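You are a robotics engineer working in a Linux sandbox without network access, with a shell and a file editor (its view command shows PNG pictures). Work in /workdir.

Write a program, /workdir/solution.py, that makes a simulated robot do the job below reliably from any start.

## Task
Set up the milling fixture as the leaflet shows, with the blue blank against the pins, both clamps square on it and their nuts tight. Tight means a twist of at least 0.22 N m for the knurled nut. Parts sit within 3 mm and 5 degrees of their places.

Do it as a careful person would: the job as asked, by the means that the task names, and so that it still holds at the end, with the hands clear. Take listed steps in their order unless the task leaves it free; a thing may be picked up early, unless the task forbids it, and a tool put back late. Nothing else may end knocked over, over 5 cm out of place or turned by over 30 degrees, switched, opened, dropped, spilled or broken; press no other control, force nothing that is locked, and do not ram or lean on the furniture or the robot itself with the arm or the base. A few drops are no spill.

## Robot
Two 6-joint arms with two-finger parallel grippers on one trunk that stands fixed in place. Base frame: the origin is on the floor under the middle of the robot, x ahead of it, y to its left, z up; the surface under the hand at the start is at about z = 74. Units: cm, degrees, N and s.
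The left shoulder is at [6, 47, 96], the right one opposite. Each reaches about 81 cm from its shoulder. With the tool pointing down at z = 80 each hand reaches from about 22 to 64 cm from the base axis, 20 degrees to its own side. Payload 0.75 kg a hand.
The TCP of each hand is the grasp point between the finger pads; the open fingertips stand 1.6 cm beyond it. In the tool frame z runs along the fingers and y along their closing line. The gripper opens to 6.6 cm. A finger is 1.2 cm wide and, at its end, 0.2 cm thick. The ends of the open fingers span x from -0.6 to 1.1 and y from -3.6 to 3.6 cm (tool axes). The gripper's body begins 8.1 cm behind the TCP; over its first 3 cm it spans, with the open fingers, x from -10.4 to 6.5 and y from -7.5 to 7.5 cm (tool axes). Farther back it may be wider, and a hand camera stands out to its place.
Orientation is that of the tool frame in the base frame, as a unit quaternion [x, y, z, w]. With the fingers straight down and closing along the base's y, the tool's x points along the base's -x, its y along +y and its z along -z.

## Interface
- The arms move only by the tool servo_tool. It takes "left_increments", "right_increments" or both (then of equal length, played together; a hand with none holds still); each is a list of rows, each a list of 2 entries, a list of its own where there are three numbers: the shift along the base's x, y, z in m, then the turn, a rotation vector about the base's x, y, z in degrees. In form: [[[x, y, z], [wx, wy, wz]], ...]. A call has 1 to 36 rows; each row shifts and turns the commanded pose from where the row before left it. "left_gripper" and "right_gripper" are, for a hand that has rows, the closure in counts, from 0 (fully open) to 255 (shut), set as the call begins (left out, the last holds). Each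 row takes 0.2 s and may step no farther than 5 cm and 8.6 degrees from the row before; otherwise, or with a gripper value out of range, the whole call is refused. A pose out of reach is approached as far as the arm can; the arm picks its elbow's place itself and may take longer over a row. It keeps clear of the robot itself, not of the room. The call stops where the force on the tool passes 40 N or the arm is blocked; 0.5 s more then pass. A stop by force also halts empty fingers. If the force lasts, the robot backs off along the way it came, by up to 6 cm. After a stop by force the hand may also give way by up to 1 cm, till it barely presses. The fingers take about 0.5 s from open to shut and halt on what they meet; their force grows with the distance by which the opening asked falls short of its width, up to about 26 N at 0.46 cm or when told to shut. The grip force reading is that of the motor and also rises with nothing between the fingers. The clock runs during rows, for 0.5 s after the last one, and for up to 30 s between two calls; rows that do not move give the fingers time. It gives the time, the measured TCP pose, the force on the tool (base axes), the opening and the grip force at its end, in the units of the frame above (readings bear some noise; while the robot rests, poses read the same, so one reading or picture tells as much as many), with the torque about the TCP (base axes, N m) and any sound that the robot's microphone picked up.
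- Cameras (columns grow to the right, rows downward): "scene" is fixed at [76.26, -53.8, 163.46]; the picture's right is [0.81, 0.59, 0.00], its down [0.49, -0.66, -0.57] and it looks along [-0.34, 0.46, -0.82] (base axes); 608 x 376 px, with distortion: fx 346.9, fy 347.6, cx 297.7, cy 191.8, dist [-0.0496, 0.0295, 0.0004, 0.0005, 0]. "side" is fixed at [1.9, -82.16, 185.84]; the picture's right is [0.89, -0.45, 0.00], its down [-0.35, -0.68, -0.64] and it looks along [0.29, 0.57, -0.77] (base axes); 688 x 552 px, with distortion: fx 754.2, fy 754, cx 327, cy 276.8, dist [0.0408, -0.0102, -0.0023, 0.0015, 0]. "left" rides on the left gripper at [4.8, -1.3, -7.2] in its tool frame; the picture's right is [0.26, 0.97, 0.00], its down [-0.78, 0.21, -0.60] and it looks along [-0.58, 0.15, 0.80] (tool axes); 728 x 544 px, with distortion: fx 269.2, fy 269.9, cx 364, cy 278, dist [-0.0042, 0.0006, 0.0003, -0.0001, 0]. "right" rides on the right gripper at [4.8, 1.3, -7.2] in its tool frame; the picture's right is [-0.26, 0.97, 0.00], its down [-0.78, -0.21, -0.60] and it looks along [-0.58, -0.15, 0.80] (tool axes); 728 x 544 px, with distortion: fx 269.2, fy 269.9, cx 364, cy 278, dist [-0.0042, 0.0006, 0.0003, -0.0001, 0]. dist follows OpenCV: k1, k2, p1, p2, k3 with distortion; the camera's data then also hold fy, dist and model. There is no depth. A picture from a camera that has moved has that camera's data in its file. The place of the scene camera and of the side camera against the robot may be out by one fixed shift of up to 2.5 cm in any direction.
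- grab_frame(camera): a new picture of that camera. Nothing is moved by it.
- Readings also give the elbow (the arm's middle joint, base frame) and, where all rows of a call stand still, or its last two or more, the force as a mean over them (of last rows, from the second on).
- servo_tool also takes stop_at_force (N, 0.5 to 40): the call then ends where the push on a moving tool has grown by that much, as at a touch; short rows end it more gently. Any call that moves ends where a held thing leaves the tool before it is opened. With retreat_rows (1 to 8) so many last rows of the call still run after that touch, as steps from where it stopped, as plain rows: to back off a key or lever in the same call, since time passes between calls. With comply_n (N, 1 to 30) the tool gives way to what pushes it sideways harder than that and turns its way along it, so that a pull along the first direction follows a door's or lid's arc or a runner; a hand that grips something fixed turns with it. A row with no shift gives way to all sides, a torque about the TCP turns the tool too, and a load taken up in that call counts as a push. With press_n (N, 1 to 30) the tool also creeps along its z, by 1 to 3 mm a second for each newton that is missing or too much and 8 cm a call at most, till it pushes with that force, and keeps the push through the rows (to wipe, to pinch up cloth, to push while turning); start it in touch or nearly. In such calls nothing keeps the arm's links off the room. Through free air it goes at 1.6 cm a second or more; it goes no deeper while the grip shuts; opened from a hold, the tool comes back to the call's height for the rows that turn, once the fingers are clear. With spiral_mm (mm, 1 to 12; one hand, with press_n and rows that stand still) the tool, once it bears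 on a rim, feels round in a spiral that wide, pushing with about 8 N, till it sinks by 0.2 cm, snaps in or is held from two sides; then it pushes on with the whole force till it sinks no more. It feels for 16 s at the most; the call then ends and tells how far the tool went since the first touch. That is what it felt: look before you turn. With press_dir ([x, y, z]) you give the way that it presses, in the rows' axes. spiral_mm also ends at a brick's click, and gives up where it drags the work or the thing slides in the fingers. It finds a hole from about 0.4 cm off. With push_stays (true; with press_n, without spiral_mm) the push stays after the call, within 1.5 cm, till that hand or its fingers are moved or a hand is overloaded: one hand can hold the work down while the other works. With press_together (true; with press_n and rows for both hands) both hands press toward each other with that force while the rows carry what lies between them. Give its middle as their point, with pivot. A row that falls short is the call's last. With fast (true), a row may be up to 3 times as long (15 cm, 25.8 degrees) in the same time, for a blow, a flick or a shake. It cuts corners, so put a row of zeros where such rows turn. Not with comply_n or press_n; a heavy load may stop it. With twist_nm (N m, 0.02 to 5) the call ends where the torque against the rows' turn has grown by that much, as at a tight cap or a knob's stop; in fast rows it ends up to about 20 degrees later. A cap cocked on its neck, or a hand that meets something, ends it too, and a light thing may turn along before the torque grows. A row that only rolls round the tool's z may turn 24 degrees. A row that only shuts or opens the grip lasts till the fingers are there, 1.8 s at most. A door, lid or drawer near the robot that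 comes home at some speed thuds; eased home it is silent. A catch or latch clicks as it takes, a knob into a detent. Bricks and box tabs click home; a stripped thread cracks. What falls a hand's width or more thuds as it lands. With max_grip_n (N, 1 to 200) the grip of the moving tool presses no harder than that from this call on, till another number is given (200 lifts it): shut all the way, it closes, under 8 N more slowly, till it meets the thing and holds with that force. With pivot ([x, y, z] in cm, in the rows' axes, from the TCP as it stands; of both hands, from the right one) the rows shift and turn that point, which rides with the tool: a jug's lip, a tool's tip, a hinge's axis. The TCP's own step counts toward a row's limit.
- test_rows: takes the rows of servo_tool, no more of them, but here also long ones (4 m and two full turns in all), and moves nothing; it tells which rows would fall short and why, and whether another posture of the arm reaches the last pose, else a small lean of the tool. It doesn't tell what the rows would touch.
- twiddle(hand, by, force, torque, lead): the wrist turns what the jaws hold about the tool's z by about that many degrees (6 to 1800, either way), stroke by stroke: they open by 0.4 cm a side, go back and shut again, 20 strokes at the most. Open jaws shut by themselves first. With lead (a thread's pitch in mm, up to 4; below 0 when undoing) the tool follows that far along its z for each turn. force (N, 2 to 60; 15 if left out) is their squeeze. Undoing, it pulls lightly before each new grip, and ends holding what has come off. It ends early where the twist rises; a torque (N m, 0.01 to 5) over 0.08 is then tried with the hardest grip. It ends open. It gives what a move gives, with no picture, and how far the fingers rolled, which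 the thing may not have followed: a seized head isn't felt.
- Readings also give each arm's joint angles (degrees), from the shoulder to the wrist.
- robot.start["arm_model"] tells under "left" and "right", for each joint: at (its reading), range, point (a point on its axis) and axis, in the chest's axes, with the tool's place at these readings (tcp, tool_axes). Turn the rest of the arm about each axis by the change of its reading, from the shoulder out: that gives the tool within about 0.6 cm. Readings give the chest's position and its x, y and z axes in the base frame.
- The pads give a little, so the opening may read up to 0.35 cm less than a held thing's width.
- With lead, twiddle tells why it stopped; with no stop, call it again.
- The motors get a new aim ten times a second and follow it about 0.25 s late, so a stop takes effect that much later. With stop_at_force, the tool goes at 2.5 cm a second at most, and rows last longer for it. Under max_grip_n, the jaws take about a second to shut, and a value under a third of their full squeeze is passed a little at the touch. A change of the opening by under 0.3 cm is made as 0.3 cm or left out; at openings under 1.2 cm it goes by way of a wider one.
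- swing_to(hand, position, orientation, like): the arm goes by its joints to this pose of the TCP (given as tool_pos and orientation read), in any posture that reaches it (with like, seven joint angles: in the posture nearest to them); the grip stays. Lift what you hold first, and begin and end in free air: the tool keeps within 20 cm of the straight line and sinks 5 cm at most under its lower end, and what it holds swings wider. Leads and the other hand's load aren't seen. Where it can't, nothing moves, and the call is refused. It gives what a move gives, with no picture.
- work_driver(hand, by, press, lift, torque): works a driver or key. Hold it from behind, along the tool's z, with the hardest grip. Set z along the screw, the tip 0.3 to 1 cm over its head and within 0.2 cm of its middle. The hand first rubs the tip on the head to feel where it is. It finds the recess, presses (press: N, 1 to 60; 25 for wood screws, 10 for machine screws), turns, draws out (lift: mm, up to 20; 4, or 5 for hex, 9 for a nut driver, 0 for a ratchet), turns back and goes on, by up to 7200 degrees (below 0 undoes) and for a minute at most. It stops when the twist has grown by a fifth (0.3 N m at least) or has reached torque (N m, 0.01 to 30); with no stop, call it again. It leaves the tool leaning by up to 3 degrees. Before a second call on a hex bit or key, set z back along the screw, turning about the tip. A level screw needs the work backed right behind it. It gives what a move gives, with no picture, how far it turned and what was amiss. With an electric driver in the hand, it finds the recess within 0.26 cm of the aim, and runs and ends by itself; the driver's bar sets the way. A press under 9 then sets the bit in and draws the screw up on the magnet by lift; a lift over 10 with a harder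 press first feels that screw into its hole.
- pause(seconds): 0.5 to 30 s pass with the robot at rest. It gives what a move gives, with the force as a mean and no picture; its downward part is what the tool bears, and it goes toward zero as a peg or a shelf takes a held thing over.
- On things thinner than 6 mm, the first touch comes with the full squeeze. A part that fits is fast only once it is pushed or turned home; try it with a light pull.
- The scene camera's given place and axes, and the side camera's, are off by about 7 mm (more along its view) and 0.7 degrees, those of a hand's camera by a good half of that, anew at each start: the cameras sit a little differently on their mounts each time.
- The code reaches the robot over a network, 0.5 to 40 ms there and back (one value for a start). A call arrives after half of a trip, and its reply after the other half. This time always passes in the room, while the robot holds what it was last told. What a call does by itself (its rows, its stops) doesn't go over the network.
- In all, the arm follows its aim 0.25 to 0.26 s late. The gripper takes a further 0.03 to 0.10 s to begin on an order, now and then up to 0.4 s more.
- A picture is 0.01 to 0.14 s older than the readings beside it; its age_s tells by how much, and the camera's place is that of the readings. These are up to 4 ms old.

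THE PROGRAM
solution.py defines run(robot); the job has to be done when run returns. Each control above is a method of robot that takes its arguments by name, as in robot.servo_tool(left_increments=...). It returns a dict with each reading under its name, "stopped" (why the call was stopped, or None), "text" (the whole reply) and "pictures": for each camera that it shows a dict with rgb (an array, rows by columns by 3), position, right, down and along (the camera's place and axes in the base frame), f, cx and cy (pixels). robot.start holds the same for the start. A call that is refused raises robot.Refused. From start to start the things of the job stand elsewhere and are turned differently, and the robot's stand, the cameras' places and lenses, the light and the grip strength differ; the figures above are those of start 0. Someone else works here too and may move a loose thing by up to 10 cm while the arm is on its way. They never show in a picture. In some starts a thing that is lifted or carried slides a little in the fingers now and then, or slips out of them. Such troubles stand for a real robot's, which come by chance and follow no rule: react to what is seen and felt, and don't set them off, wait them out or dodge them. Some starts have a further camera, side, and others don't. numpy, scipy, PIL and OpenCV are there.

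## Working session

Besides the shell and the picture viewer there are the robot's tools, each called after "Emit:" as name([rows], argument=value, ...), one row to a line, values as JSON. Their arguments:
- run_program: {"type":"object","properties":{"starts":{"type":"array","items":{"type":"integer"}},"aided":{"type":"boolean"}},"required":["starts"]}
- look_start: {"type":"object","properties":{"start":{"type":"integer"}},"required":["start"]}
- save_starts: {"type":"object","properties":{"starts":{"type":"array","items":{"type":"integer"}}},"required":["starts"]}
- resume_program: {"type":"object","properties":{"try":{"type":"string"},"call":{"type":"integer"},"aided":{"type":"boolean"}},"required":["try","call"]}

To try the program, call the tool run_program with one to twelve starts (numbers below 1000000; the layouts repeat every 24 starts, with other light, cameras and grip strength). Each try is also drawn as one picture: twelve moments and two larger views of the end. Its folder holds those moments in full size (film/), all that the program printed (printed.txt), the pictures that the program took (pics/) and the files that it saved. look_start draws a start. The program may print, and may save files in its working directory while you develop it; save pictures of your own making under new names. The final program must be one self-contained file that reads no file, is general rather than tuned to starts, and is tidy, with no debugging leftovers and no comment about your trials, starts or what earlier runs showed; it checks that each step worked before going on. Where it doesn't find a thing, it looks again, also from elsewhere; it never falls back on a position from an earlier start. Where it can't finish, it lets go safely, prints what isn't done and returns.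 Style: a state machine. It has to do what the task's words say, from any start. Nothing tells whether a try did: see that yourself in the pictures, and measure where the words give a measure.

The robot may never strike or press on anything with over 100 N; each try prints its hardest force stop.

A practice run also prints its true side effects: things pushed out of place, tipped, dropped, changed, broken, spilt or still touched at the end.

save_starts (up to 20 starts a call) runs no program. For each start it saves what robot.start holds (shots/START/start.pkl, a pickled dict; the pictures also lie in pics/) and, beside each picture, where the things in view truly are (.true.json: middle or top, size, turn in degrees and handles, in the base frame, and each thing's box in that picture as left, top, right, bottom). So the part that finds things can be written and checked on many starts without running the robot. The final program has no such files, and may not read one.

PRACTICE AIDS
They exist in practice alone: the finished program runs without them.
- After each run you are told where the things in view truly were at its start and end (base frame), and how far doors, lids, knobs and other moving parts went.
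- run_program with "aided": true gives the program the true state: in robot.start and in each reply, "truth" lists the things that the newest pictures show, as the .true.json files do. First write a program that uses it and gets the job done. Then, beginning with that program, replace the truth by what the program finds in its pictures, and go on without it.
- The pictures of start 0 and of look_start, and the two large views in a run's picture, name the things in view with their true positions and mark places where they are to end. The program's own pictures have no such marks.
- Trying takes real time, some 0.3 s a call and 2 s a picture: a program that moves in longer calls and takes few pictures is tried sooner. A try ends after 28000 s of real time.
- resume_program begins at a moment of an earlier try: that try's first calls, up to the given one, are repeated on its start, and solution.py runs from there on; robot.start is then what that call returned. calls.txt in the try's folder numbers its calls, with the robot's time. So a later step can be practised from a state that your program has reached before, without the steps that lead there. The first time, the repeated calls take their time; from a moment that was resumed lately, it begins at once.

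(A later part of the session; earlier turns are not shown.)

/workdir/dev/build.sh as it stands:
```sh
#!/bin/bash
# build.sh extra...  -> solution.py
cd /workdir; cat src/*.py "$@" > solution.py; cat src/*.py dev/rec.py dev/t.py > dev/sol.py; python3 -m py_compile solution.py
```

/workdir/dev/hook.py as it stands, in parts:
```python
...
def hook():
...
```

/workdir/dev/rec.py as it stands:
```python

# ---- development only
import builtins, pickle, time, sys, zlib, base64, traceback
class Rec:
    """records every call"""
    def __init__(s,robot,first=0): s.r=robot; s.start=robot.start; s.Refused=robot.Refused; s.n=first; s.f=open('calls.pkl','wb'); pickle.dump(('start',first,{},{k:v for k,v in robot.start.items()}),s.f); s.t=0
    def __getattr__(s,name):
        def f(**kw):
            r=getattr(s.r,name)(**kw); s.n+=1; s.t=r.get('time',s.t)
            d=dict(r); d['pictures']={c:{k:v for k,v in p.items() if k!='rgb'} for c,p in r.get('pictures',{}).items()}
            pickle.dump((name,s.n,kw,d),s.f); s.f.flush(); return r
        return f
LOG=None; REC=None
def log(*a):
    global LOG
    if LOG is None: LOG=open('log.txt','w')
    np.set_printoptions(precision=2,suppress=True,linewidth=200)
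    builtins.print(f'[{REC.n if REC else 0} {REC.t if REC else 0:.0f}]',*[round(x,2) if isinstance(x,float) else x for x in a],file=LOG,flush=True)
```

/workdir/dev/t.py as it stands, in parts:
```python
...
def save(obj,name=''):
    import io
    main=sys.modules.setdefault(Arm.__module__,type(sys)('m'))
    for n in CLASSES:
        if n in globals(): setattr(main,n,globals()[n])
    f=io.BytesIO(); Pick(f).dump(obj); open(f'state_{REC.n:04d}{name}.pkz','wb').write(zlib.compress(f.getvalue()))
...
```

```bash
cd /workdir; bash dev/build.sh dev/rec.py dev/t.py dev/hook.py; cat src/40_world.py src/42_find.py src/45_scout.py
```

```text
# ---------------------------------------------------------------- the world as known

PEGS = ("button", "pin", "post")
HEIGHTS = {"button": 2.6, "pin": 3.6, "post": 3.8, "blank": 1.2, "clamp": 1.2, "washer": 0.4, "nut": 1.7}
WIDTHS = {"button": 1.4, "pin": 1.4, "post": 1.4, "blank": 3.8, "clamp": 2.4, "washer": 2.2, "nut": 3.0}
MASSES = {"blank": 0.5, "clamp": 0.17, "nut": 0.07}
PERIODS = {"blank": np.pi, "clamp": 2 * np.pi}
STUD_HEIGHT = 4.9


@dataclass(eq=False)
class Thing:
    kind: str
    pose: np.ndarray

    @property
    def shape(self):
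        return SHAPES[self.kind]

    @property
    def middle(self):
        return carry(self.pose, self.shape.middle)


def overlap(one, other):
    """Whether two things would take up the same room; a shank in a hole or a ring on a stud does not count."""
    def within(a, b):
        corners = a.shape.corners[a.shape.corners[:, 2] > (SHANK - 0.1 if a.kind in PEGS else -9)]
        core = carry(a.pose, corners.mean(axis=0) + 0.6 * (corners - corners.mean(axis=0)))
        return (b.shape.distance(carry(inverse(b.pose), core)) < 0).any()

    return "stud" not in (one.kind, other.kind) and (within(one, other) or within(other, one))


@dataclass(eq=False)
class Place:
    """Where a part is to rest; so far above that it meets the rim of a hole or stud, and so far it is let go."""
    pose: np.ndarray
    entry: float = 0.0
    release: float = 0.0


def on_axis(part, place, slack=1.0):
    return np.linalg.norm((part.pose - place.pose)[:2, 3]) < 0.21 * slack


def sits(part, place, slack=1.0):
    """Whether a part rests in a place, well within what the job allows."""
    off = inverse(place.pose) @ part.pose
    turn = wrap(np.arctan2(off[1, 0], off[0, 0]), PERIODS[part.kind]) if part.kind in PERIODS else 0
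    return on_axis(part, place, slack) and abs(off[2, 3]) < 0.25 and abs(turn) < 3 * DEG * slack


def in_hole(plate, hole):
    return Place(plate @ frame(HOLES[hole] - SHANK * UP), SHANK, 0.35)


def leaflet_steps(plate):
    """The kinds of part in the leaflet's order, each with its place."""
    steps = [(kind, in_hole(plate, hole))
             for kind, holes in zip(PEGS, (BUTTON_HOLES, PIN_HOLES, POST_HOLES)) for hole in holes]
    steps.append(("blank", Place(plate @ frame([-2.4, -0.2, 1.2]))))
    for kind, height, release in (("clamp", 2.4, 0.0), ("washer", 3.6, 0.5), ("nut", 4.0, 0.5)):
        steps += [(kind, Place(plate @ frame(HOLES[hole] + height * UP), STUD_HEIGHT - height, release))
                  for hole in STUD_HOLES]
    return steps


class World:
    """The bench and the things on it."""

    def __init__(self, plate):
        self.plate, self.bench = plate, plate[2, 3] - PLATE_HEIGHT
        self.things = [Thing("plate", plate), *[Thing("stud", plate @ frame(HOLES[hole])) for hole in STUD_HOLES]]
        self.outline = None

    def margin(self, point):
        """How far within the bench's edge a point lies."""
        return cv2.pointPolygonTest(self.outline, (float(point[0]), float(point[1])), True)

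    def occupied(self, thing):
        return any(overlap(thing, other) for other in self.things)

    def bodies(self, *left_out):
        return [(thing.shape, thing.pose) for thing in self.things if thing not in left_out]

    def of_kind(self, *kinds):
        return [thing for thing in self.things if thing.kind in kinds]


class Surroundings:
    """The bodies near one place, ready for many questions about clearance."""

    def __init__(self, bodies, place, reach=26):
        near = [(shape, pose) for shape, pose in bodies if shape.distance(carry(inverse(pose), place)) < reach]
        self.points = np.vstack([np.zeros((0, 3)), *[carry(pose, shape.skin) for shape, pose in near]])
        self.large = [(shape, inverse(pose)) for shape, pose in near if shape.radius > 3]

    def gap(self, shape, pose):
        local = carry(inverse(pose), self.points)
        low, high = shape.corners.min(axis=0) - 2, shape.corners.max(axis=0) + 2
        local = local[np.all((local > low) & (local < high), axis=1)]
        corners = carry(pose, shape.corners)
        gaps = [other.distance(carry(back, corners)).min() for other, back in self.large]
        return min(2.0, shape.distance(local).min(initial=2.0), *gaps)

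    def hand_gap(self, tool, opening):
        """The least gap of the fingers, or that of the palm less a margin."""
        return min(self.gap(PALM, tool) - 0.3, *[self.gap(*finger) for finger in fingers_at(tool, opening)])

# ---------------------------------------------------------------- finding things

WOOD, NOT_WOOD, STEEL, DARK, BRASS, BLUE = range(6)
COLOURS = {"leaflet": NOT_WOOD, "stand": BLUE, "board": BLUE, "blank": BLUE, "clamp": DARK, "nut": STEEL,
           "washer": STEEL, "post": BRASS, "button": DARK, "pin": STEEL}
COUNTS = {"leaflet": 1, "stand": 1, "board": 1, "blank": 1, "clamp": 2, "nut": 2, "washer": 2, "post": 2,
          "button": 3, "pin": 3}
STAND_HOLES = box((-4.5, 0, 4.5), (-5, 0, 5), [2.2])
BOARD_SEATS = box((-3, 3), [0], [1.7])
LEAFLET_FOOT = Shape().solid(box((0, 4), (-21, 21), (0, 1)))
PER_CM = 3


def ramp(values, low, high):
    return np.clip((values - low) / (high - low), 0, 1)


def wood_colour(views, bench):
    """The bench's colour as one camera sees it."""
    grid = level_grid([52, 0, bench], 22, 52, 0.5).reshape(-1, 3)
    return np.median(np.vstack([view.sample(view.rgb, grid[in_sight(view, grid, [])], 0) for view in views]), axis=0)


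def colour_classes(view):
    """Per class of colour, how well each pixel fits it."""
    if view.colours is None:
        tone = np.log((cv2.GaussianBlur(view.rgb.astype(np.float32), (0, 0), 0.7) + 8) / np.float32(view.arm.wood + 8))
        light, cold = tone.mean(axis=2), tone[..., 2] - tone[..., 0]
        blue, brass = ramp(cold, 0.35, 0.55), ramp(cold, -0.2, -0.4)
        dark = np.maximum(ramp(light, -0.35, -0.65) * ramp(cold, 0.04, 0.12), ramp(light, -0.9, -1.15))
        dark *= 1 - blue - brass
        steel = ramp(cold, 0.05, 0.14) * (1 - blue) * ramp(light, -0.75, -0.45)
        other = np.minimum(blue + brass + dark + steel, 1)
        view.colours = [np.uint8(255 * fit) for fit in (1 - other, other, steel, dark, brass, blue)]
    return view.colours


def uncovered(view, bodies):
    """A mask of the pixels that show neither the fingers nor the given bodies."""
    mask = np.full(view.rgb.shape[:2], 255, np.uint8)
    for shape, pose in [*view.fingers, *bodies]:
        points = carry(pose, np.vstack([shape.corners, shape.points]))
        points = points[unit(points - view.eye) @ view.pose[:3, 2] > 0.2]
        if len(points) > 2:
            cv2.fillConvexPoly(mask, cv2.convexHull(np.int32(view.project(points))), 0)
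    return cv2.erode(mask, np.ones((5, 5), np.uint8))


def colour_at(views, masks, points, colour):
    """How well points fit a class of colour, over the pictures that show them; the nearer ones count more."""
    total, weights = np.zeros((2,) + points.shape[:-1], np.float32)
    for view, mask in zip(views, masks):
        seen = sample(np.dstack([colour_classes(view)[colour], mask]), view.project(points), 0) / np.float32(255)
        weight = seen[..., 1] * (30 ** 2 / ((points - view.eye) ** 2).sum(axis=-1)) ** 2
        total += weight * seen[..., 0]
        weights += weight
    return total / (weights + 0.003), weights / (weights + 0.003)


def rests(kind):
    """The ways a thing lies on a level: its pose there, the height at which it shows best, its distinct turns."""
    shape = SHAPES[kind]
    if kind == "leaflet":
        return [(np.eye(4), 0.2, np.arange(-21, 22, 3) * DEG)]
    period = {"stand": 180, "board": 180, "blank": 180, "clamp": 360}.get(kind, 0)
    turns = np.arange(0, period + 1e-6, 6 if period == 180 else 12)[:-1 if period else None] * DEG
    ways = [(frame(-shape.middle * [1, 1, 0]), {"board": 0.8, "stand": 2.2, "clamp": 0.8}.get(kind) or HEIGHTS[kind], turns)]
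    if kind in PEGS:
        lying = frame([0, 0, HEAD_RADIUS], rot_y(np.pi / 2)) @ frame(-shape.middle)
        ways.append((lying, 1.0, np.arange(0, 360, 15) * DEG))
    return ways


def stencil(shape, pose, height):
    """Weights that add up to one within a shape's section, and to minus one in a band round it."""
    half = (np.ceil((np.abs(carry(pose, shape.corners)[:, :2]).max() + 2) * PER_CM) + 0.5) / PER_CM
    grid = level_grid([0.5 / PER_CM, 0.5 / PER_CM, height - 0.1], half - 1e-6, half - 1e-6, PER_CM)
    local = carry(inverse(pose), grid)
    gap = shape.distance(local)
    inside, band = gap < -0.05, (gap > 0.3) & (gap < 1.0 + 0.02 * shape.radius)
    if shape is LEAFLET_FOOT:
        band &= local[..., 0] < 2
    return np.float32(inside / inside.sum()), np.float32(band / band.sum())


def best_views(views, thing, bodies, count=4):
    """The pictures that show most of a thing from nearest."""
    spots = carry(thing.pose, thing.shape.points[::len(thing.shape.points) // 8])
    worth = [in_sight(view, spots, bodies).mean() / np.linalg.norm(view.eye - thing.middle) for view in views]
    return [views[i] for i in np.argsort(worth)[::-1][:count] if worth[i] > 0]


def is_upright(pose):
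    return pose[2, 2] > 0.9


def fit_resting(thing, views, bodies, shift, turn, rise=0.3):
    """Fit a thing that rests on a level, within so much of where it is thought to be; gives the support."""
    if is_upright(thing.pose) and thing.kind in (*PEGS, "washer", "nut"):
        turn = 0.0
    coarse, fine = level_freedoms(shift, turn, rise), level_freedoms(0.4, min(turn, 0.1), rise)
    thing.pose, support = fit_shape(thing.shape, thing.pose, views, coarse, fine, bodies)
    return support


def fit_placed(part, place, views, bodies):
    """Fit a part where it was put; one in a hole or on a stud can only ride up. Gives the support."""
    if not place.release:
        part.pose = place.pose
        return fit_resting(part, views, bodies, 0.7, 0.8 / part.shape.radius, 0)
    coarse, fine = level_freedoms(0, 0, 0.6), level_freedoms(0.03, 0, 0.2)
    part.pose, support = fit_shape(part.shape, shifted(place.pose, 0.4 * UP), views, coarse, fine, bodies)
    return support


def guesses_on_bench(world, views, masks, kind, centre, half):
    """Poses on the bench at which the colours suggest a thing, each with a score."""
    shape, guesses = LEAFLET_FOOT if kind == "leaflet" else SHAPES[kind], []
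    for rest, height, turns in rests(kind):
        grid = level_grid([*centre[:2], world.bench + height], *half, PER_CM)
        fit, known = colour_at(views, masks, grid, COLOURS[kind])
        scores = []
        for turn in turns:
            inside, band = stencil(shape, frame(rotation=rot_z(turn)) @ rest, height)
            within, seen, beside = (cv2.filter2D(image, -1, weights, borderType=cv2.BORDER_CONSTANT)
                                    for image, weights in ((fit, inside), (known, inside), (fit, band)))
            scores.append(within / np.maximum(seen, 0.6) - beside)
        best = np.max(scores, axis=0)
        peaks = (best == cv2.dilate(best, np.ones((7, 7)))) & (best > 0.25)
        peaks = zip(best[peaks], turns[np.argmax(scores, axis=0)[peaks]], grid[peaks] - height * UP)
        peaks = sorted([peak for peak in peaks if world.margin(peak[2]) > 0.3], key=lambda peak: -peak[0])
        for score, turn, spot in peaks[:3 + 2 * COUNTS[kind]]:
            ends = (0, np.pi) if kind == "clamp" or not is_upright(rest) else (0,)
            guesses += [(score, frame(spot, rot_z(turn + end)) @ rest) for end in ends]
    return guesses


def guesses_in_seats(world, views, kind):
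    """The holes and seats at which the colours suggest a thing, each with a score."""
    if kind in PEGS:
        seats = [carry(stand.pose, STAND_HOLES) for stand in world.of_kind("stand")]
        seats = np.vstack([*seats, carry(world.plate, np.delete(HOLES, STUD_HOLES, axis=0))]) - SHANK * UP
    elif kind == "washer" and world.of_kind("board"):
        seats = carry(world.of_kind("board")[0].pose, BOARD_SEATS)
    else:
        return []
    tops = seats[:, None] + circle(0.4 if kind in PEGS else 0.8, HEIGHTS[kind], 6)
    fit = colour_at(views, [uncovered(view, []) for view in views], tops, COLOURS[kind])[0].mean(axis=1)
    return [(0.7 * score, frame(seat)) for score, seat in zip(fit, seats) if score > 0.6]


def find(world, views, kind, centre, half):
    """Things of a kind in a region that the world does not know yet, the surest first."""
    bodies = world.bodies()
    masks = [uncovered(view, bodies) for view in views]
    tried = [(guess, 0.5 if SHAPES[kind].radius < 3 else 0.9) for guess in guesses_on_bench(world, views, masks, kind, centre, half)]
    tried += [(guess, 0.15) for guess in guesses_in_seats(world, views, kind)]
    rated = []
    for (score, pose), shift in tried:
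        thing = Thing(kind, pose)
        if np.all(np.abs(pose[:3, 3] - centre)[:2] < half) and not world.occupied(thing):
            nearest = best_views(views, thing, bodies)
            if kind == "leaflet":
                fit_resting(thing, nearest, bodies, 3.0, 0.06)
            support = fit_resting(thing, nearest, bodies, shift, min(0.2, 0.8 / thing.shape.radius))
            if support > 0.2 and support + 0.4 * score > (0.57 if COLOURS[kind] in (STEEL, NOT_WOOD) else 0.66):
                rated.append((support + 0.4 * score, thing))
    found = []
    for _, thing in sorted(rated, key=lambda pair: -pair[0]):
        if not any(overlap(thing, other) for other in found):
            found.append(thing)
    return found


def bench_outline(world, views):
    """The corners of the wood round the plate."""
    grid = level_grid([55, 0, world.bench], 40, 62, 1)
    wood, known = colour_at(views, [uncovered(view, []) for view in views], grid, WOOD)
    near_plate = np.all(np.abs(carry(inverse(world.plate), grid))[..., :2] < PLATE_HALF + 6, axis=-1)
    solid = cv2.morphologyEx(np.uint8((wood > 0.6) & (known > 0.5)), cv2.MORPH_OPEN, np.ones((3, 3)))
    labels = cv2.connectedComponents(solid, connectivity=4)[1]
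    ours = np.isin(labels, labels[near_plate & (labels > 0)])
    return cv2.convexHull(np.float32(grid[ours][:, :2]))

# ---------------------------------------------------------------- looking round

BENCH = 74.0
# Place, heading and lean of the left hand; the right one mirrors them.
PARKED = ((28, 46, 97), 0, 0)
LOOKOUTS = (((38, 10, 94), -35, 6), ((30, 8, 94), -50, 0), ((29, 27, 95), -15, 0), ((44, 27, 95), -25, 15),
            ((46, 46, 95), 0, 15), PARKED)
PLATE_VIEWS = ((0, 0), (55, 5), (35, 30), (0, 40), (-35, 30), (-55, 5), (0, -20))


def posted(arm, post):
    (x, y, z), heading, lean = post
    side = np.sign(arm.shoulder[1])
    return tool_frame([x, side * y, z], side * heading * DEG, lean * DEG)


def view_pose(arm, target, distance, heading, lean, lowest):
    """A pose in reach, near the wished one, from which the camera sees a point clear of the fingers; or None."""
    sight = np.array([-np.sin(20 * DEG), 0, np.cos(20 * DEG)])
    changes = itertools.product(range(-30, 41, 5), range(0, 22, 2))
    for tilt, back in sorted(changes, key=lambda change: abs(change[0]) / 5 + change[1] / 2):
        tool = tool_frame((0, 0, 0), heading, lean + tilt * DEG)
        tool = shifted(tool, target - carry(tool, arm.mount[:3, 3] + (distance + back) * sight))
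        if tool[2, 3] > lowest and arm.solve(tool, -4 * DEG) is not None:
            return tool
    return None


def calibrate(arm, survey):
    """Look at the plate from many sides; gives the pictures."""
    views = []
    for post in LOOKOUTS:
        arm.swing(posted(arm, post))
        views.append(arm.look())
        if survey.add(views[-1]):
            break
    else:
        raise Trouble(f"the {arm.side} hand's camera does not find the plate")
    survey.solve()
    for heading, lean in PLATE_VIEWS:
        centre = survey.plate[:3, 3]
        tool = view_pose(arm, centre, 20, arm.bearing(centre) + heading * DEG, lean * DEG, BENCH + 12)
        if tool is not None:
            arm.swing(tool)
            views.append(arm.look())
            if survey.add(views[-1]):
                survey.solve()
    return views


def scan(arm, posts):
    views = []
    for post in posts:
        arm.swing(posted(arm, post))
        views.append(arm.look())
    return views
```

Emit:
run_program(starts=[32])

```text
start 32: the program ran to its end; ended at 306 s after 214 calls; force stops 0; side effects: none; picture: runs/022_start32/film.png
truly, at the start (base frame, cm): rest button middle [35.8, 12.6, 75.3], turned 128.0 degrees; rest button middle [27.2, 15.2, 75.3], turned 39.0 degrees; rest button middle [32.5, 44.7, 75.3], turned 87.0 degrees; locating pin middle [31.2, 34.9, 75.8], turned -108.0 degrees; locating pin middle [30.1, 28.5, 75.8], turned 177.0 degrees; locating pin middle [45.4, 26.0, 75.8], turned 144.0 degrees; heel post middle [32.8, 22.7, 75.9], turned -132.0 degrees; heel post middle [27.9, 47.2, 75.9], turned -113.0 degrees; blued blank middle [65.2, -10.9, 74.6], turned 99.0 degrees; strap clamp middle [42.1, -7.2, 74.6], turned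 -97.0 degrees; thick washer middle [38.1, -16.0, 75.9], turned -98.0 degrees; strap clamp middle [47.8, -17.9, 74.6], turned 25.0 degrees; thick washer middle [37.3, -21.9, 75.9], turned -98.0 degrees; knurled nut middle [31.0, -20.2, 74.8], turned -84.0 degrees; knurled nut middle [47.3, -27.5, 74.8], turned -17.0 degrees; pin stand middle [44.0, 37.0, 75.1], turned -90.0 degrees
truly, at the end (base frame, cm): rest button middle [44.0, 14.0, 76.3], turned 113.0 degrees; rest button middle [42.0, 10.0, 76.3], turned 60.0 degrees; rest button middle [44.0, 6.0, 76.3], turned 77.0 degrees; locating pin middle [40.0, 4.0, 76.8], turned -125.0 degrees; locating pin middle [40.0, 16.0, 76.8], turned 105.0 degrees; locating pin middle [42.0, 18.0, 76.8], turned 129.0 degrees; heel post middle [50.0, 14.0, 76.9], turned -115.0 degrees; heel post middle [50.0, 6.0, 76.9], turned 98.0 degrees; blued blank middle [72.8, -9.8, 74.6], turned 99.0 degrees; strap clamp middle [42.1, -7.2, 74.6], turned -97.0 degrees; thick washer middle [38.1, -16.0, 75.9], turned -98.0 degrees; strap clamp middle [47.8, -17.9, 74.6], turned 25.0 degrees; thick washer middle [37.3, -21.9, 75.9], turned -98.0 degrees; knurled nut middle [31.0, -20.2, 74.8], turned -84.0 degrees; knurled nut middle [47.3, -27.5, 74.8], turned -17.0 degrees; pin stand middle [44.0, 37.0, 75.1], turned -90.0 degrees
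CRASH PicklingError("Can't pickle <class '<run_path>.Drag'>: attribute lookup Drag on <run_path> failed")
```

```bash
cd /workdir; sed -i "s/'Shove'/'Drag'/" dev/t.py; grep -n "^class " src/*.py | awk '{print $2}' | tr '\n' ' '; echo; tail -40 runs/022_start32/log.txt | cut -c1-220; cat src/50_plan.py
```

```text
Trouble(Exception): Arm: Stopped(Trouble): Link: View: Survey: Shape: Trace: Thing: Place: World: Surroundings: Hold: Carry: Stance: Drag: Hand: Wrench: State(enum.Enum): Job: 
[178 248]  brought [-1.7  0.8  0.6] [0.2 0.3 0. ] F [ 4.3 -5.6 -1.9]
[181 251]  see PLACED1 pin 0.54 [ 0.  -0.   0.4] 0.0
[181 251] ===== 6 post [32.36 22.97 76.01] left cost 0.0 open 2.8/2.5 pick [32.63 22.7  77.43] h-45 l0 drop [49.96 14.21 78.74] h-30 l0  cpu 0
[183 255]  see PICK post 0.79 [ 0.4 -1.1 -2.2] 0.0 trim [0. 0. 0.]
[186 259]  took [0.2 0.6 0.8] w 1.25
[189 264]  held 0.66 [ 1.3  0.  -1.5] [0.  0.7 0. ] trim [ 0.2 -0.2  0. ] w 1.25 
[191 267]  aligned [-0.5  0.7  1.3] [ 0.2  0.2 -0. ] F [-1.6  2.8 -1.2]
[192 268]  brought [-0.5  0.1  0.1] [-0.1 -0.1  0. ] F [ 1.  -0.5  1.5]
[193 268]  held 0.71 [ 0.6 -0.1 -0.1] [ 0.1  1.6 -0. ] trim [ 0.1 -0.1  0. ] w 1.25 
[193 268]  entered [-1.6  0.7  8.8] [0.6 1.3 0. ] F [ 1.  -0.5  1.5]
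[194 270]  brought [-1.2  0.6  0.8] [0.4 0.4 0. ] F [ 4.5 -3.  -1.6]
[197 272]  see PLACED1 post 0.64 [-0.  -0.   0.1] 0.0
[197 272] ===== 7 post [27.3  47.47 75.93] left cost 0.4 open 2.8/2.5 pick [27.2  47.65 77.5 ] h120 l10 drop [49.85  6.3  78.87] h-30 l10  cpu 0
[199 279]  see PICK post 0.69 [-1.8 -0.  -2.1] 0.0 trim [0. 0. 0.]
[201 282]  took [-0.8  0.9  0.5] w 1.25
[204 290]  held 0.65 [-0.   0.1 -1.3] [-0.1  1.6  0. ] trim [-0.2 -0.2 -0.2] w 1.22 
[205 291]  aligned [0.3 0.2 1.1] [0.3 0.1 0. ] F [ 5.7 -5.8 -1.7]
[206 293]  brought [-0.3 -0.   0.6] [0.  0.2 0. ] F [ 1.  -1.1  1.6]
[207 293]  held 0.68 [-0.1 -0.  -0.2] [-0.  -0.8  0. ] trim [-0.3 -0.2 -0.3] w 1.22 
[207 293]  entered [-0.1 -0.2  9.1] [-0.3 -0.6  0. ] F [ 1.  -1.1  1.6]
[208 294]  brought [0.  0.2 0.2] [ 0.  0. -0.] F [-5.7  5.5  1. ]
[211 296]  see PLACED1 post 0.65 [-0.1 -0.   0.4] 0.0
[211 296] ===== DRAG blank [ 65.01 -10.49  74.53] right 2.59 [ 65.98 -16.65  76.95] h27 l32 [-8.99  0.51  0.  ]
[214 306]  see DRAG blank 0.17 [ 8.7 -2.3  1.3] -0.2 trim [0. 0. 0.]
[214 306] drag -> SEARCH
[214 306] Traceback (most recent call last):
  File "solution.py", line 2207, in go
    try: job.run()
         ~~~~~~~^^
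  File "solution.py", line 1776, in run
    self.state = getattr(self, self.state.name.lower())()
                 ~~~~~~~~~~~~~~~~~~~~~~~~~~~~~~~~~~~~~~^^
  File "solution.py", line 2162, in g
    if name in('choose','thread','tighten','recover','search'): save(job)
                                                                ~~~~^^^^^
  File "solution.py", line 2121, in save
    f=io.BytesIO(); Pick(f).dump(obj); open(f'state_{REC.n:04d}{name}.pkz','wb').write(zlib.compress(f.getvalue()))
                    ~~~~~~~~~~~~^^^^^
_pickle.PicklingError: Can't pickle <class '<run_path>.Drag'>: attribute lookup Drag on <run_path> failed


# ---------------------------------------------------------------- planning

@dataclass(eq=False)
class Hold:
    """A way to hold a part: its pose in the tool's frame."""
    pose: np.ndarray
    cost: float
    lying: bool = False


@dataclass
class Carry:
    """One arm's way with a part: the tool's pose where it takes it and where it leaves it."""
    cost: float
    arm: Arm
    pick: np.ndarray
    opening: float
    place: Place
    drop: np.ndarray
    leaving: float


def holding(point, heading, lean, depth):
    """The part's pose in a tool that pinches a point of it, with the fingers' lowest corner so far below that."""
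    corner = np.array([0.38 + 0.55 * np.sign(lean) * min(1, abs(lean) / (10 * DEG)), 0, 1.6])
    down = np.array([np.sin(lean), 0, np.cos(lean)])
    pinch = np.array([0.38, 0, corner[2] - (depth - (corner[0] - 0.38) * down[0]) / down[2]])
    return frame(pinch) @ inverse(tool_frame(point, heading, lean))


@functools.cache
def holds_of(kind):
    holds = []
    for degrees in (0, 10, 18, 25, 30, 35, 40, 45, 50, -10, -18, -25, -30, -35, -40, -45, -50):
        lean = degrees * DEG
        cost = 0.6 * (degrees / 40) ** 2 + 0.008 * max(0, abs(degrees) - 40) ** 2 + 0.8 * (degrees < 0)
        if kind == "blank":
            holds += [Hold(holding([0, y, 0.8], np.pi / 2, lean, 0.6), cost + 2 * abs(y)) for y in (0, -1, 1)]
        elif kind == "clamp":
            holds += [Hold(holding([x, 0, 0.8], heading, lean, 0.6), cost + 0.6 * abs(x - 1.4))
                      for x in (1.4, 0, 3) for heading in (0, np.pi)]
        elif kind == "washer":
            holds.append(Hold(holding([0, 0, 0.2], 0, lean, 0.45), cost))
            if abs(degrees) < 20:
                holds.append(Hold(holding([0, 0, 0.25], 0, lean, 0.24), cost + 2))
        elif kind == "nut":
            holds.append(Hold(holding([0, 0, 1.15], 0, lean, 0.7), cost))
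        else:
            height = {"button": 2.2, "pin": 2.5, "post": 2.5}[kind]
            holds.append(Hold(holding([0, 0, height], 0, lean, 0.7), cost))
            if degrees % 10 == 0 or abs(degrees) == 45:
                lying = frame(rotation=rot_y(np.pi / 2))
                holds += [Hold(holding([height, 0, 0], heading, lean, 0.56) @ lying, cost + 1, True)
                          for heading in (0, np.pi)]
    return holds


def turns_of(kind):
    """The turns about its own z under which a part is the same."""
    step = {"blank": 180, "clamp": 360}.get(kind, 15)
    return [frame(rotation=rot_z(angle)) for angle in np.arange(0, 360, step) * DEG]


def strain(arm, tool):
    """How awkward a pose is for an arm: 0 when easy, infinite when out of reach."""
    q = arm.solve(tool)
    if q is None:
        return np.inf
    spare = np.minimum(q - JOINT_LOW, JOINT_HIGH - q) / DEG
    return float(2 * (np.maximum(1 - spare / [20, 10, 20, 30, 20, 25], 0) ** 2).sum() + 0.05 * q[5] ** 2)


def crowding(around, bench, tool, opening):
    """The cost of having the hand near other things as it comes down to a pose; infinite where it would touch."""
    fingers = np.vstack([carry(pose, shape.corners) for shape, pose in fingers_at(tool, opening)])
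    if carry(tool, PALM.corners)[:, 2].min() < bench + 0.4 or fingers[:, 2].min() < bench - 0.05:
        return np.inf
    gap = around.hand_gap(tool, opening)
    if gap > 0.05:
        gap = min(gap, around.hand_gap(shifted(tool, 1.5 * UP), opening))
    return 5 * max(0, 1 - gap / 0.8) ** 2 if gap > 0.05 else np.inf


class Stance:
    """The best ways for the hands to have one part at one pose."""

    def __init__(self, world, part, pose, spares):
        self.kind, self.pose, self.spares = part.kind, pose, spares
        self.bench = min(world.bench, carry(pose, part.shape.corners)[:, 2].min())
        self.around = Surroundings(world.bodies(part), pose[:3, 3])
        self.found = {}

    def best(self, arm, hold):
        """The cost, the tool's pose and the fingers' opening."""
        if (arm, hold) not in self.found:
            tools = [self.pose @ turn @ inverse(hold.pose) for turn in turns_of(self.kind)]
            tools = [tool for tool in tools if abs(tool[2, 1]) < 0.1 and tool[2, 2] < -0.62]
            best = (np.inf, None, None)
            for cost, tool in sorted(((strain(arm, tool), tool) for tool in tools), key=lambda pair: pair[0]):
                if cost < best[0] and arm.solve(shifted(tool, 4 * UP), 3 * DEG) is not None:
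                    for spare, extra in self.spares:
                        opening = WIDTHS[self.kind] + 2 * spare
                        if cost + extra < best[0]:
                            total = cost + extra + crowding(self.around, self.bench, tool, opening)
                            best = min(best, (total, tool, opening), key=lambda way: way[0])
            self.found[arm, hold] = best
        return self.found[arm, hold]


TAKING, LEAVING = ((0.7, 0), (0.45, 0.6), (0.3, 1.5)), ((0.55, 0), (0.35, 0.3))
RELAY_COST = 4.0


def ranked(stance, arms):
    """Each arm and hold that is possible in a stance, the cheapest first."""
    ways = [(stance.best(arm, hold)[0] + hold.cost, arm, hold) for arm in arms for hold in holds_of(stance.kind)]
    return sorted([way for way in ways if way[0] < np.inf], key=lambda way: way[0])


def cheapest(ways, stance):
    """The way that is best when it also has to serve in another stance."""
    best = (np.inf, None, None)
    for cost, arm, hold in ways:
        if cost < best[0]:
            best = min(best, (cost + stance.best(arm, hold)[0], arm, hold), key=lambda way: way[0])
    return best


def central_spots(world, arms):
    """Spots on the bench, those that suit both arms first."""
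    spots = [spot for spot in level_grid([42, 0, world.bench], 18, 31, 0.4).reshape(-1, 3) if world.margin(spot) > 4]
    return sorted(spots, key=lambda spot: max(np.linalg.norm(spot - arm.shoulder) for arm in arms))


def relay_places(world, part, arms):
    """Free places that suit both arms, each with the cost of leaving the part there."""
    places = []
    if part.kind in PEGS:
        places = [(0, in_hole(world.plate, hole)) for hole in np.flatnonzero((RINGS == "-") & (HOLES[:, 0] < -2))]
        places = [(cost, place) for cost, place in places if not world.occupied(Thing(part.kind, place.pose))
                  and np.linalg.norm(place.pose[:3, 3] - part.pose[:3, 3]) > 1]
        if is_upright(part.pose):
            return places
    rest = rests(part.kind)[-1][0]
    turns = np.arange(0, {"blank": 180, "washer": 1, "nut": 1}.get(part.kind, 360), 22.5) * DEG
    used = []
    for spot in central_spots(world, arms):
        if len(used) < 10 and all(np.linalg.norm(spot - other) > 3 for other in used):
            around = Surroundings(world.bodies(part), spot, 12)
            poses = [frame(spot, rot_z(turn)) @ rest for turn in turns]
            poses = [pose for pose in poses if around.gap(part.shape, pose) > 1.5
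                     and min(map(world.margin, carry(pose, part.shape.corners))) > 1.5]
            places += [(2 * (part.kind in PEGS), Place(pose)) for pose in poses]
            used += [spot] if poses else []
    return places


def plan_carry(world, arms, part, goal, held=None, direct=True):
    """The next carry on the best way to the goal: straight there, or to a place where the part is taken anew.

    For a part that is in a hand already, held gives the arm and the hold.
    """
    start = Stance(world, part, part.pose, TAKING)
    end = Stance(world, part, shifted(goal.pose, goal.release * UP), LEAVING)
    firsts = [(0, *held)] if held else ranked(start, arms)
    best, arm, hold = cheapest(firsts if direct else [], end)
    choice = (arm, hold, goal, end)
    if firsts and best > RELAY_COST + firsts[0][0]:
        lasts = ranked(end, arms)
        for extra, place in relay_places(world, part, arms):
            middle = Stance(world, part, place.pose, TAKING)
            cost, arm, hold = cheapest(firsts[:20], middle)
            cost += RELAY_COST + extra
            if cost < best:
                onward = cheapest([way for way in lasts if way[2].lying != is_upright(place.pose)][:12], middle)[0]
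                cost += onward if onward < np.inf else 30 if place.entry else 60
            if cost < best:
                best, choice = cost, (arm, hold, place, middle)
    if best == np.inf:
        return None
    arm, hold, place, stance = choice
    return Carry(best, arm, *start.best(arm, hold)[1:], place, *stance.best(arm, hold)[1:])


@dataclass
class Drag:
    """A level stroke with the shut fingertips pressed on a part, and where it should leave the part."""
    cost: float
    arm: Arm
    start: np.ndarray
    stroke: np.ndarray
    result: np.ndarray


def slid(part, point, stroke):
    """The poses through which a flat part trails when a point of it is moved."""
    poses, count = [part.pose], int(np.linalg.norm(stroke) / 0.7) + 1
    for _ in range(count):
        middle = carry(poses[-1], part.shape.middle)
        across = np.cross(UP, carry(poses[-1], point) - middle)
        turn = across @ stroke / count / (part.shape.radius ** 2 + across @ across)
        poses.append(moved(poses[-1], np.r_[stroke / count - turn * across, turn * UP], middle))
    return poses


def drag_start(world, arm, around, contact, stroke):
    """The cost and the tool's pose for shut fingertips on a point, clear for a stroke."""
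    best = (np.inf, None)
    for lean in (0, 15, 25, 32, 37, 42):
        tool = tool_frame(contact, arm.bearing(contact), lean * DEG)
        tool = shifted(tool, contact - carry(tool, FINGERTIP + [0.5 if lean else 0, 0, 0.3]))
        poses = [shifted(tool, share * stroke) for share in (-0.05, 0.5, 1)]
        cost = np.mean([strain(arm, pose) for pose in poses])
        if cost < best[0]:
            cost += np.mean([crowding(around, world.bench, pose, 0) for pose in poses])
            best = min(best, (cost, tool), key=lambda way: way[0])
    return best


def plan_drag(world, arms, part):
    """A drag that brings a far or hemmed-in blank or clamp to where it can be picked up; or None."""
    arm = min(arms, key=lambda arm: np.linalg.norm(arm.shoulder - part.middle))
    inward = unit((arm.shoulder - part.middle) * [1, 1, 0])
    around = Surroundings(world.bodies(part), part.middle)
    points = box([0], (-6.2, 0, 6.2), [1.2]) if part.kind == "blank" else box((1.4, 4.3), [0], [1.2])
    least, best = min(0.5, around.gap(part.shape, shifted(part.pose, 0.1 * UP))), None
    for point, swerve, length in itertools.product(points, (0, 35, -35, 70, -70), (3, 6, 9)):
        stroke = rot_z(swerve * DEG) @ inward * length
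        cost, start = drag_start(world, arm, around, carry(part.pose, point), stroke)
        if cost + 0.15 * length >= (best.cost if best else np.inf):
            continue
        poses = slid(part, point, stroke)
        gap = min(around.gap(part.shape, shifted(pose, 0.1 * UP)) for pose in poses[1:])
        if gap >= least and min(map(world.margin, carry(poses[-1], part.shape.corners))) > 3:
            picks = ranked(Stance(world, part, poses[-1], TAKING), [arm])
            cost += (picks[0][0] if picks else 20 - length * np.cos(swerve * DEG)) + 0.15 * length + 2 * max(0, 1.5 - gap)
            if best is None or cost < best.cost:
                best = Drag(cost, arm, start, stroke, poses[-1])
    return best
```

```bash
cd /workdir; python3 - <<'E'
s=open('dev/hook.py').read()
s=s.replace("            if name in('choose','thread','tighten','recover','search'): save(job)\n","            try:\n                if name in('choose','thread','tighten','recover','search','inspect'): save(job)\n            except Exception as e: log('SAVE FAILED',e)\n")
open('dev/hook.py','w').write(s)
E
bash dev/build.sh dev/rec.py dev/t.py dev/hook.py
```

```text
(no output)
```

Emit:
run_program(starts=[32,25,26,27])

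```text
start 32: the program ran to its end; ended at 391 s after 245 calls; force stops 0; side effects: none; picture: runs/023_start32/film.png
truly, at the start (base frame, cm): rest button middle [35.8, 12.6, 75.3], turned 128.0 degrees; rest button middle [27.2, 15.2, 75.3], turned 39.0 degrees; rest button middle [32.5, 44.7, 75.3], turned 87.0 degrees; locating pin middle [31.2, 34.9, 75.8], turned -108.0 degrees; locating pin middle [30.1, 28.5, 75.8], turned 177.0 degrees; locating pin middle [45.4, 26.0, 75.8], turned 144.0 degrees; heel post middle [32.8, 22.7, 75.9], turned -132.0 degrees; heel post middle [27.9, 47.2, 75.9], turned -113.0 degrees; blued blank middle [65.2, -10.9, 74.6], turned 99.0 degrees; strap clamp middle [42.1, -7.2, 74.6], turned -97.0 degrees; thick washer middle [38.1, -16.0, 75.9], turned -98.0 degrees; strap clamp middle [47.8, -17.9, 74.6], turned 25.0 degrees; thick washer middle [37.3, -21.9, 75.9], turned -98.0 degrees; knurled nut middle [31.0, -20.2, 74.8], turned -84.0 degrees; knurled nut middle [47.3, -27.5, 74.8], turned -17.0 degrees; pin stand middle [44.0, 37.0, 75.1], turned -90.0 degrees
truly, at the end (base frame, cm): rest button middle [43.8, 5.7, 77.4], turned -179.0 degrees; rest button middle [44.0, 14.0, 76.3], turned 58.0 degrees; rest button middle [42.0, 10.0, 76.3], turned 41.0 degrees; locating pin middle [31.2, 34.9, 75.8], turned -108.0 degrees; locating pin middle [30.1, 28.5, 75.8], turned 177.0 degrees; locating pin middle [45.4, 26.0, 75.8], turned 144.0 degrees; heel post middle [32.8, 22.7, 75.9], turned -132.0 degrees; heel post middle [27.9, 47.2, 75.9], turned -113.0 degrees; blued blank middle [65.2, -10.9, 74.6], turned 99.0 degrees; strap clamp middle [42.1, -7.2, 74.6], turned -97.0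 degrees; thick washer middle [38.1, -16.0, 75.9], turned -98.0 degrees; strap clamp middle [47.8, -17.9, 74.6], turned 25.0 degrees; thick washer middle [37.3, -21.9, 75.9], turned -98.0 degrees; knurled nut middle [31.0, -20.2, 74.8], turned -84.0 degrees; knurled nut middle [47.3, -27.5, 74.8], turned -17.0 degrees; pin stand middle [44.0, 37.0, 75.1], turned -90.0 degrees
check: the button is not where it was put
search: no button is to be seen
search: no button is to be seen
search: no button is to be seen
search: no button is to be seen
not done: a button is not in its place
not done: a pin is not in its place
not done: a pin is not in its place
not done: a pin is not in its place
not done: a post is not in its place
not done: a post is not in its place
not done: a blank is not in its place
not done: a clamp is not in its place
not done: a clamp is not in its place
not done: a washer is not in its place
not done: a washer is not in its place
not done: a nut is not in its place
not done: a nut is not in its place

start 25: the program ran to its end; ended at 632 s after 413 calls; force stops 0; side effects: none; picture: runs/023_start25/film.png
truly, at the start (base frame, cm): rest button middle [47.6, 15.6, 75.3], turned -57.0 degrees; rest button middle [43.9, 4.2, 75.3], turned -64.0 degrees; rest button middle [43.9, -3.4, 75.3], turned 7.0 degrees; locating pin middle [43.9, 35.9, 75.8], turned 137.0 degrees; locating pin middle [40.6, 17.8, 75.8], turned 178.0 degrees; locating pin middle [52.4, 16.6, 75.8], turned 46.0 degrees; heel post middle [65.0, 26.0, 75.9], turned -45.0 degrees; heel post middle [68.1, 13.8, 75.9], turned 102.0 degrees; blued blank middle [70.3, -40.3, 74.6], turned 76.0 degrees; strap clamp middle [54.8, -16.2, 74.6], turned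 75.0 degrees; thick washer middle [44.9, -24.1, 75.9], turned -86.0 degrees; strap clamp middle [59.1, -30.9, 74.6], turned -13.0 degrees; thick washer middle [45.3, -30.1, 75.9], turned -86.0 degrees; knurled nut middle [45.2, -42.2, 74.8], turned 112.0 degrees; knurled nut middle [51.7, -33.0, 74.8], turned -16.0 degrees; washer board middle [45.1, -27.1, 75.0], turned -86.0 degrees
truly, at the end (base frame, cm): rest button middle [54.0, -4.0, 76.3], turned -79.0 degrees; rest button middle [54.0, 4.0, 76.3], turned -41.0 degrees; rest button middle [52.0, 0.0, 76.3], turned 30.0 degrees; locating pin middle [50.0, -6.0, 76.8], turned 45.0 degrees; locating pin middle [50.0, 6.0, 76.8], turned -167.0 degrees; locating pin middle [52.0, 8.0, 76.8], turned 30.0 degrees; heel post middle [60.0, -4.0, 76.9], turned 14.0 degrees; heel post middle [60.0, 4.0, 76.9], turned 74.0 degrees; blued blank middle [53.4, -2.7, 78.2], turned 90.0 degrees; strap clamp middle [54.8, -16.2, 74.6], turned 75.0 degrees; thick washer middle [44.9, -24.1, 75.9], turned -86.0 degrees; strap clamp middle [59.1, -30.9, 74.6], turned -13.0 degrees; thick washer middle [45.3, -30.1, 75.9], turned -86.0 degrees; knurled nut middle [45.2, -42.2, 74.8], turned 112.0 degrees; knurled nut middle [51.7, -33.0, 74.8], turned -16.0 degrees; washer board middle [45.1, -27.1, 75.0], turned -86.0 degrees
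place: the post did not go in
check: the blank does not sit in its place
search: no blank is to be seen
search: no blank is to be seen
search: no blank is to be seen
search: no blank is to be seen
not done: a blank is not in its place
not done: a clamp is not in its place
not done: a clamp is not in its place
not done: a washer is not in its place
not done: a washer is not in its place
not done: a nut is not in its place
not done: a nut is not in its place

start 26: the program ran to its end; ended at 1022 s after 626 calls; force stops 0; side effects: none; picture: runs/023_start26/film.png
truly, at the start (base frame, cm): rest button middle [51.8, 26.4, 75.3], turned 14.0 degrees; rest button middle [33.8, 17.1, 75.3], turned -41.0 degrees; rest button middle [32.7, 52.6, 75.3], turned 5.0 degrees; locating pin middle [30.2, 37.1, 75.8], turned -133.0 degrees; locating pin middle [29.5, 16.1, 75.8], turned 169.0 degrees; locating pin middle [28.7, 23.1, 75.8], turned 28.0 degrees; heel post middle [56.6, 20.7, 75.9], turned 119.0 degrees; heel post middle [26.9, 26.9, 75.9], turned -66.0 degrees; blued blank middle [62.0, -2.4, 74.6], turned -97.0 degrees; strap clamp middle [46.7, -8.7, 74.6], turned 19.0 degrees; thick washer middle [30.6, -15.8, 75.9], turned -56.0 degrees; strap clamp middle [54.6, -19.6, 74.6], turned -9.0 degrees; thick washer middle [33.9, -20.8, 75.9], turned -56.0 degrees; knurled nut middle [43.9, -31.4, 74.8], turned -166.0 degrees; knurled nut middle [60.5, -24.0, 74.8], turned -79.0 degrees; pin stand middle [44.0, 37.0, 75.1], turned -90.0 degrees
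truly, at the end (base frame, cm): rest button middle [42.0, 10.0, 76.3], turned -4.0 degrees; rest button middle [44.0, 14.0, 76.3], turned -16.0 degrees; rest button middle [44.0, 6.0, 76.3], turned -23.0 degrees; locating pin middle [40.0, 4.0, 76.8], turned -165.0 degrees; locating pin middle [42.0, 18.0, 76.8], turned -174.0 degrees; locating pin middle [40.0, 16.0, 76.8], turned -34.0 degrees; heel post middle [50.0, 14.0, 76.9], turned 120.0 degrees; heel post middle [50.0, 6.0, 76.9], turned 15.0 degrees; blued blank middle [42.6, 9.8, 78.2], turned -90.0 degrees; strap clamp middle [47.2, 14.0, 79.4], turned -89.0 degrees; thick washer middle [46.0, 13.9, 80.2], turned 13.0 degrees; strap clamp middle [47.1, 5.9, 79.4], turned -89.0 degrees; thick washer middle [46.0, 5.9, 80.2], turned -149.0 degrees; knurled nut middle [46.0, 6.0, 81.2], turned 161.0 degrees; knurled nut middle [46.0, 14.0, 81.2], turned -118.0 degrees; pin stand middle [44.0, 37.0, 75.1], turned -90.0 degrees

start 27: the program ran to its end; ended at 679 s after 391 calls; force stops 0; side effects: none; picture: runs/023_start27/film.png
truly, at the start (base frame, cm): rest button middle [54.5, 31.4, 75.3], turned -118.0 degrees; rest button middle [28.9, 3.8, 75.3], turned -70.0 degrees; rest button middle [32.6, 12.1, 75.3], turned 59.0 degrees; locating pin middle [53.6, 44.8, 75.8], turned 129.0 degrees; locating pin middle [41.5, 38.0, 76.6], turned -105.0 degrees; locating pin middle [29.9, 37.1, 74.7], turned -106.0 degrees; heel post middle [31.6, 23.8, 75.9], turned -135.0 degrees; heel post middle [56.0, 21.1, 75.9], turned -37.0 degrees; blued blank middle [59.9, -21.4, 74.6], turned -162.0 degrees; strap clamp middle [50.9, -7.6, 74.6], turned -86.0 degrees; thick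 washer middle [35.5, -17.6, 75.9], turned -104.0 degrees; strap clamp middle [45.0, -14.1, 74.6], turned -111.0 degrees; thick washer middle [34.1, -23.5, 75.9], turned -104.0 degrees; knurled nut middle [46.2, -24.9, 74.8], turned 75.0 degrees; knurled nut middle [42.6, -34.6, 74.8], turned -151.0 degrees; pin stand middle [41.5, 38.0, 75.1], turned -105.0 degrees
truly, at the end (base frame, cm): rest button middle [42.0, 10.0, 76.3], turned -147.0 degrees; rest button middle [44.0, 14.0, 76.3], turned -25.0 degrees; rest button middle [44.0, 6.0, 76.3], turned 137.0 degrees; locating pin middle [40.0, 16.0, 76.8], turned 19.0 degrees; locating pin middle [42.0, 18.0, 76.8], turned -137.0 degrees; locating pin middle [28.8, -0.9, 74.7], turned -112.0 degrees; heel post middle [31.6, 23.8, 75.9], turned -135.0 degrees; heel post middle [56.0, 21.1, 75.9], turned -37.0 degrees; blued blank middle [59.9, -21.4, 74.6], turned -162.0 degrees; strap clamp middle [50.9, -7.6, 74.6], turned -86.0 degrees; thick washer middle [35.5, -17.6, 75.9], turned -104.0 degrees; strap clamp middle [45.0, -14.1, 74.6], turned -111.0 degrees; thick washer middle [34.1, -23.5, 75.9], turned -104.0 degrees; knurled nut middle [46.2, -24.9, 74.8], turned 75.0 degrees; knurled nut middle [42.6, -34.6, 74.8], turned -151.0 degrees; pin stand middle [41.5, 38.0, 75.1], turned -105.0 degrees
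pick: the fingers missed the pin
pick: the fingers missed the pin
pick: the fingers missed the pin
pick: the fingers missed the pin
pick: the fingers missed the pin
pick: the fingers missed the pin
pick: the fingers missed the pin
pick: the fingers missed the pin
pick: the fingers missed the pin
pick: the fingers missed the pin
pick: the fingers missed the pin
pick: the fingers missed the pin
pick: the fingers missed the pin
not done: a pin is not in its place
not done: a post is not in its place
not done: a post is not in its place
not done: a blank is not in its place
not done: a clamp is not in its place
not done: a clamp is not in its place
not done: a washer is not in its place
not done: a washer is not in its place
not done: a nut is not in its place
not done: a nut is not in its place
```

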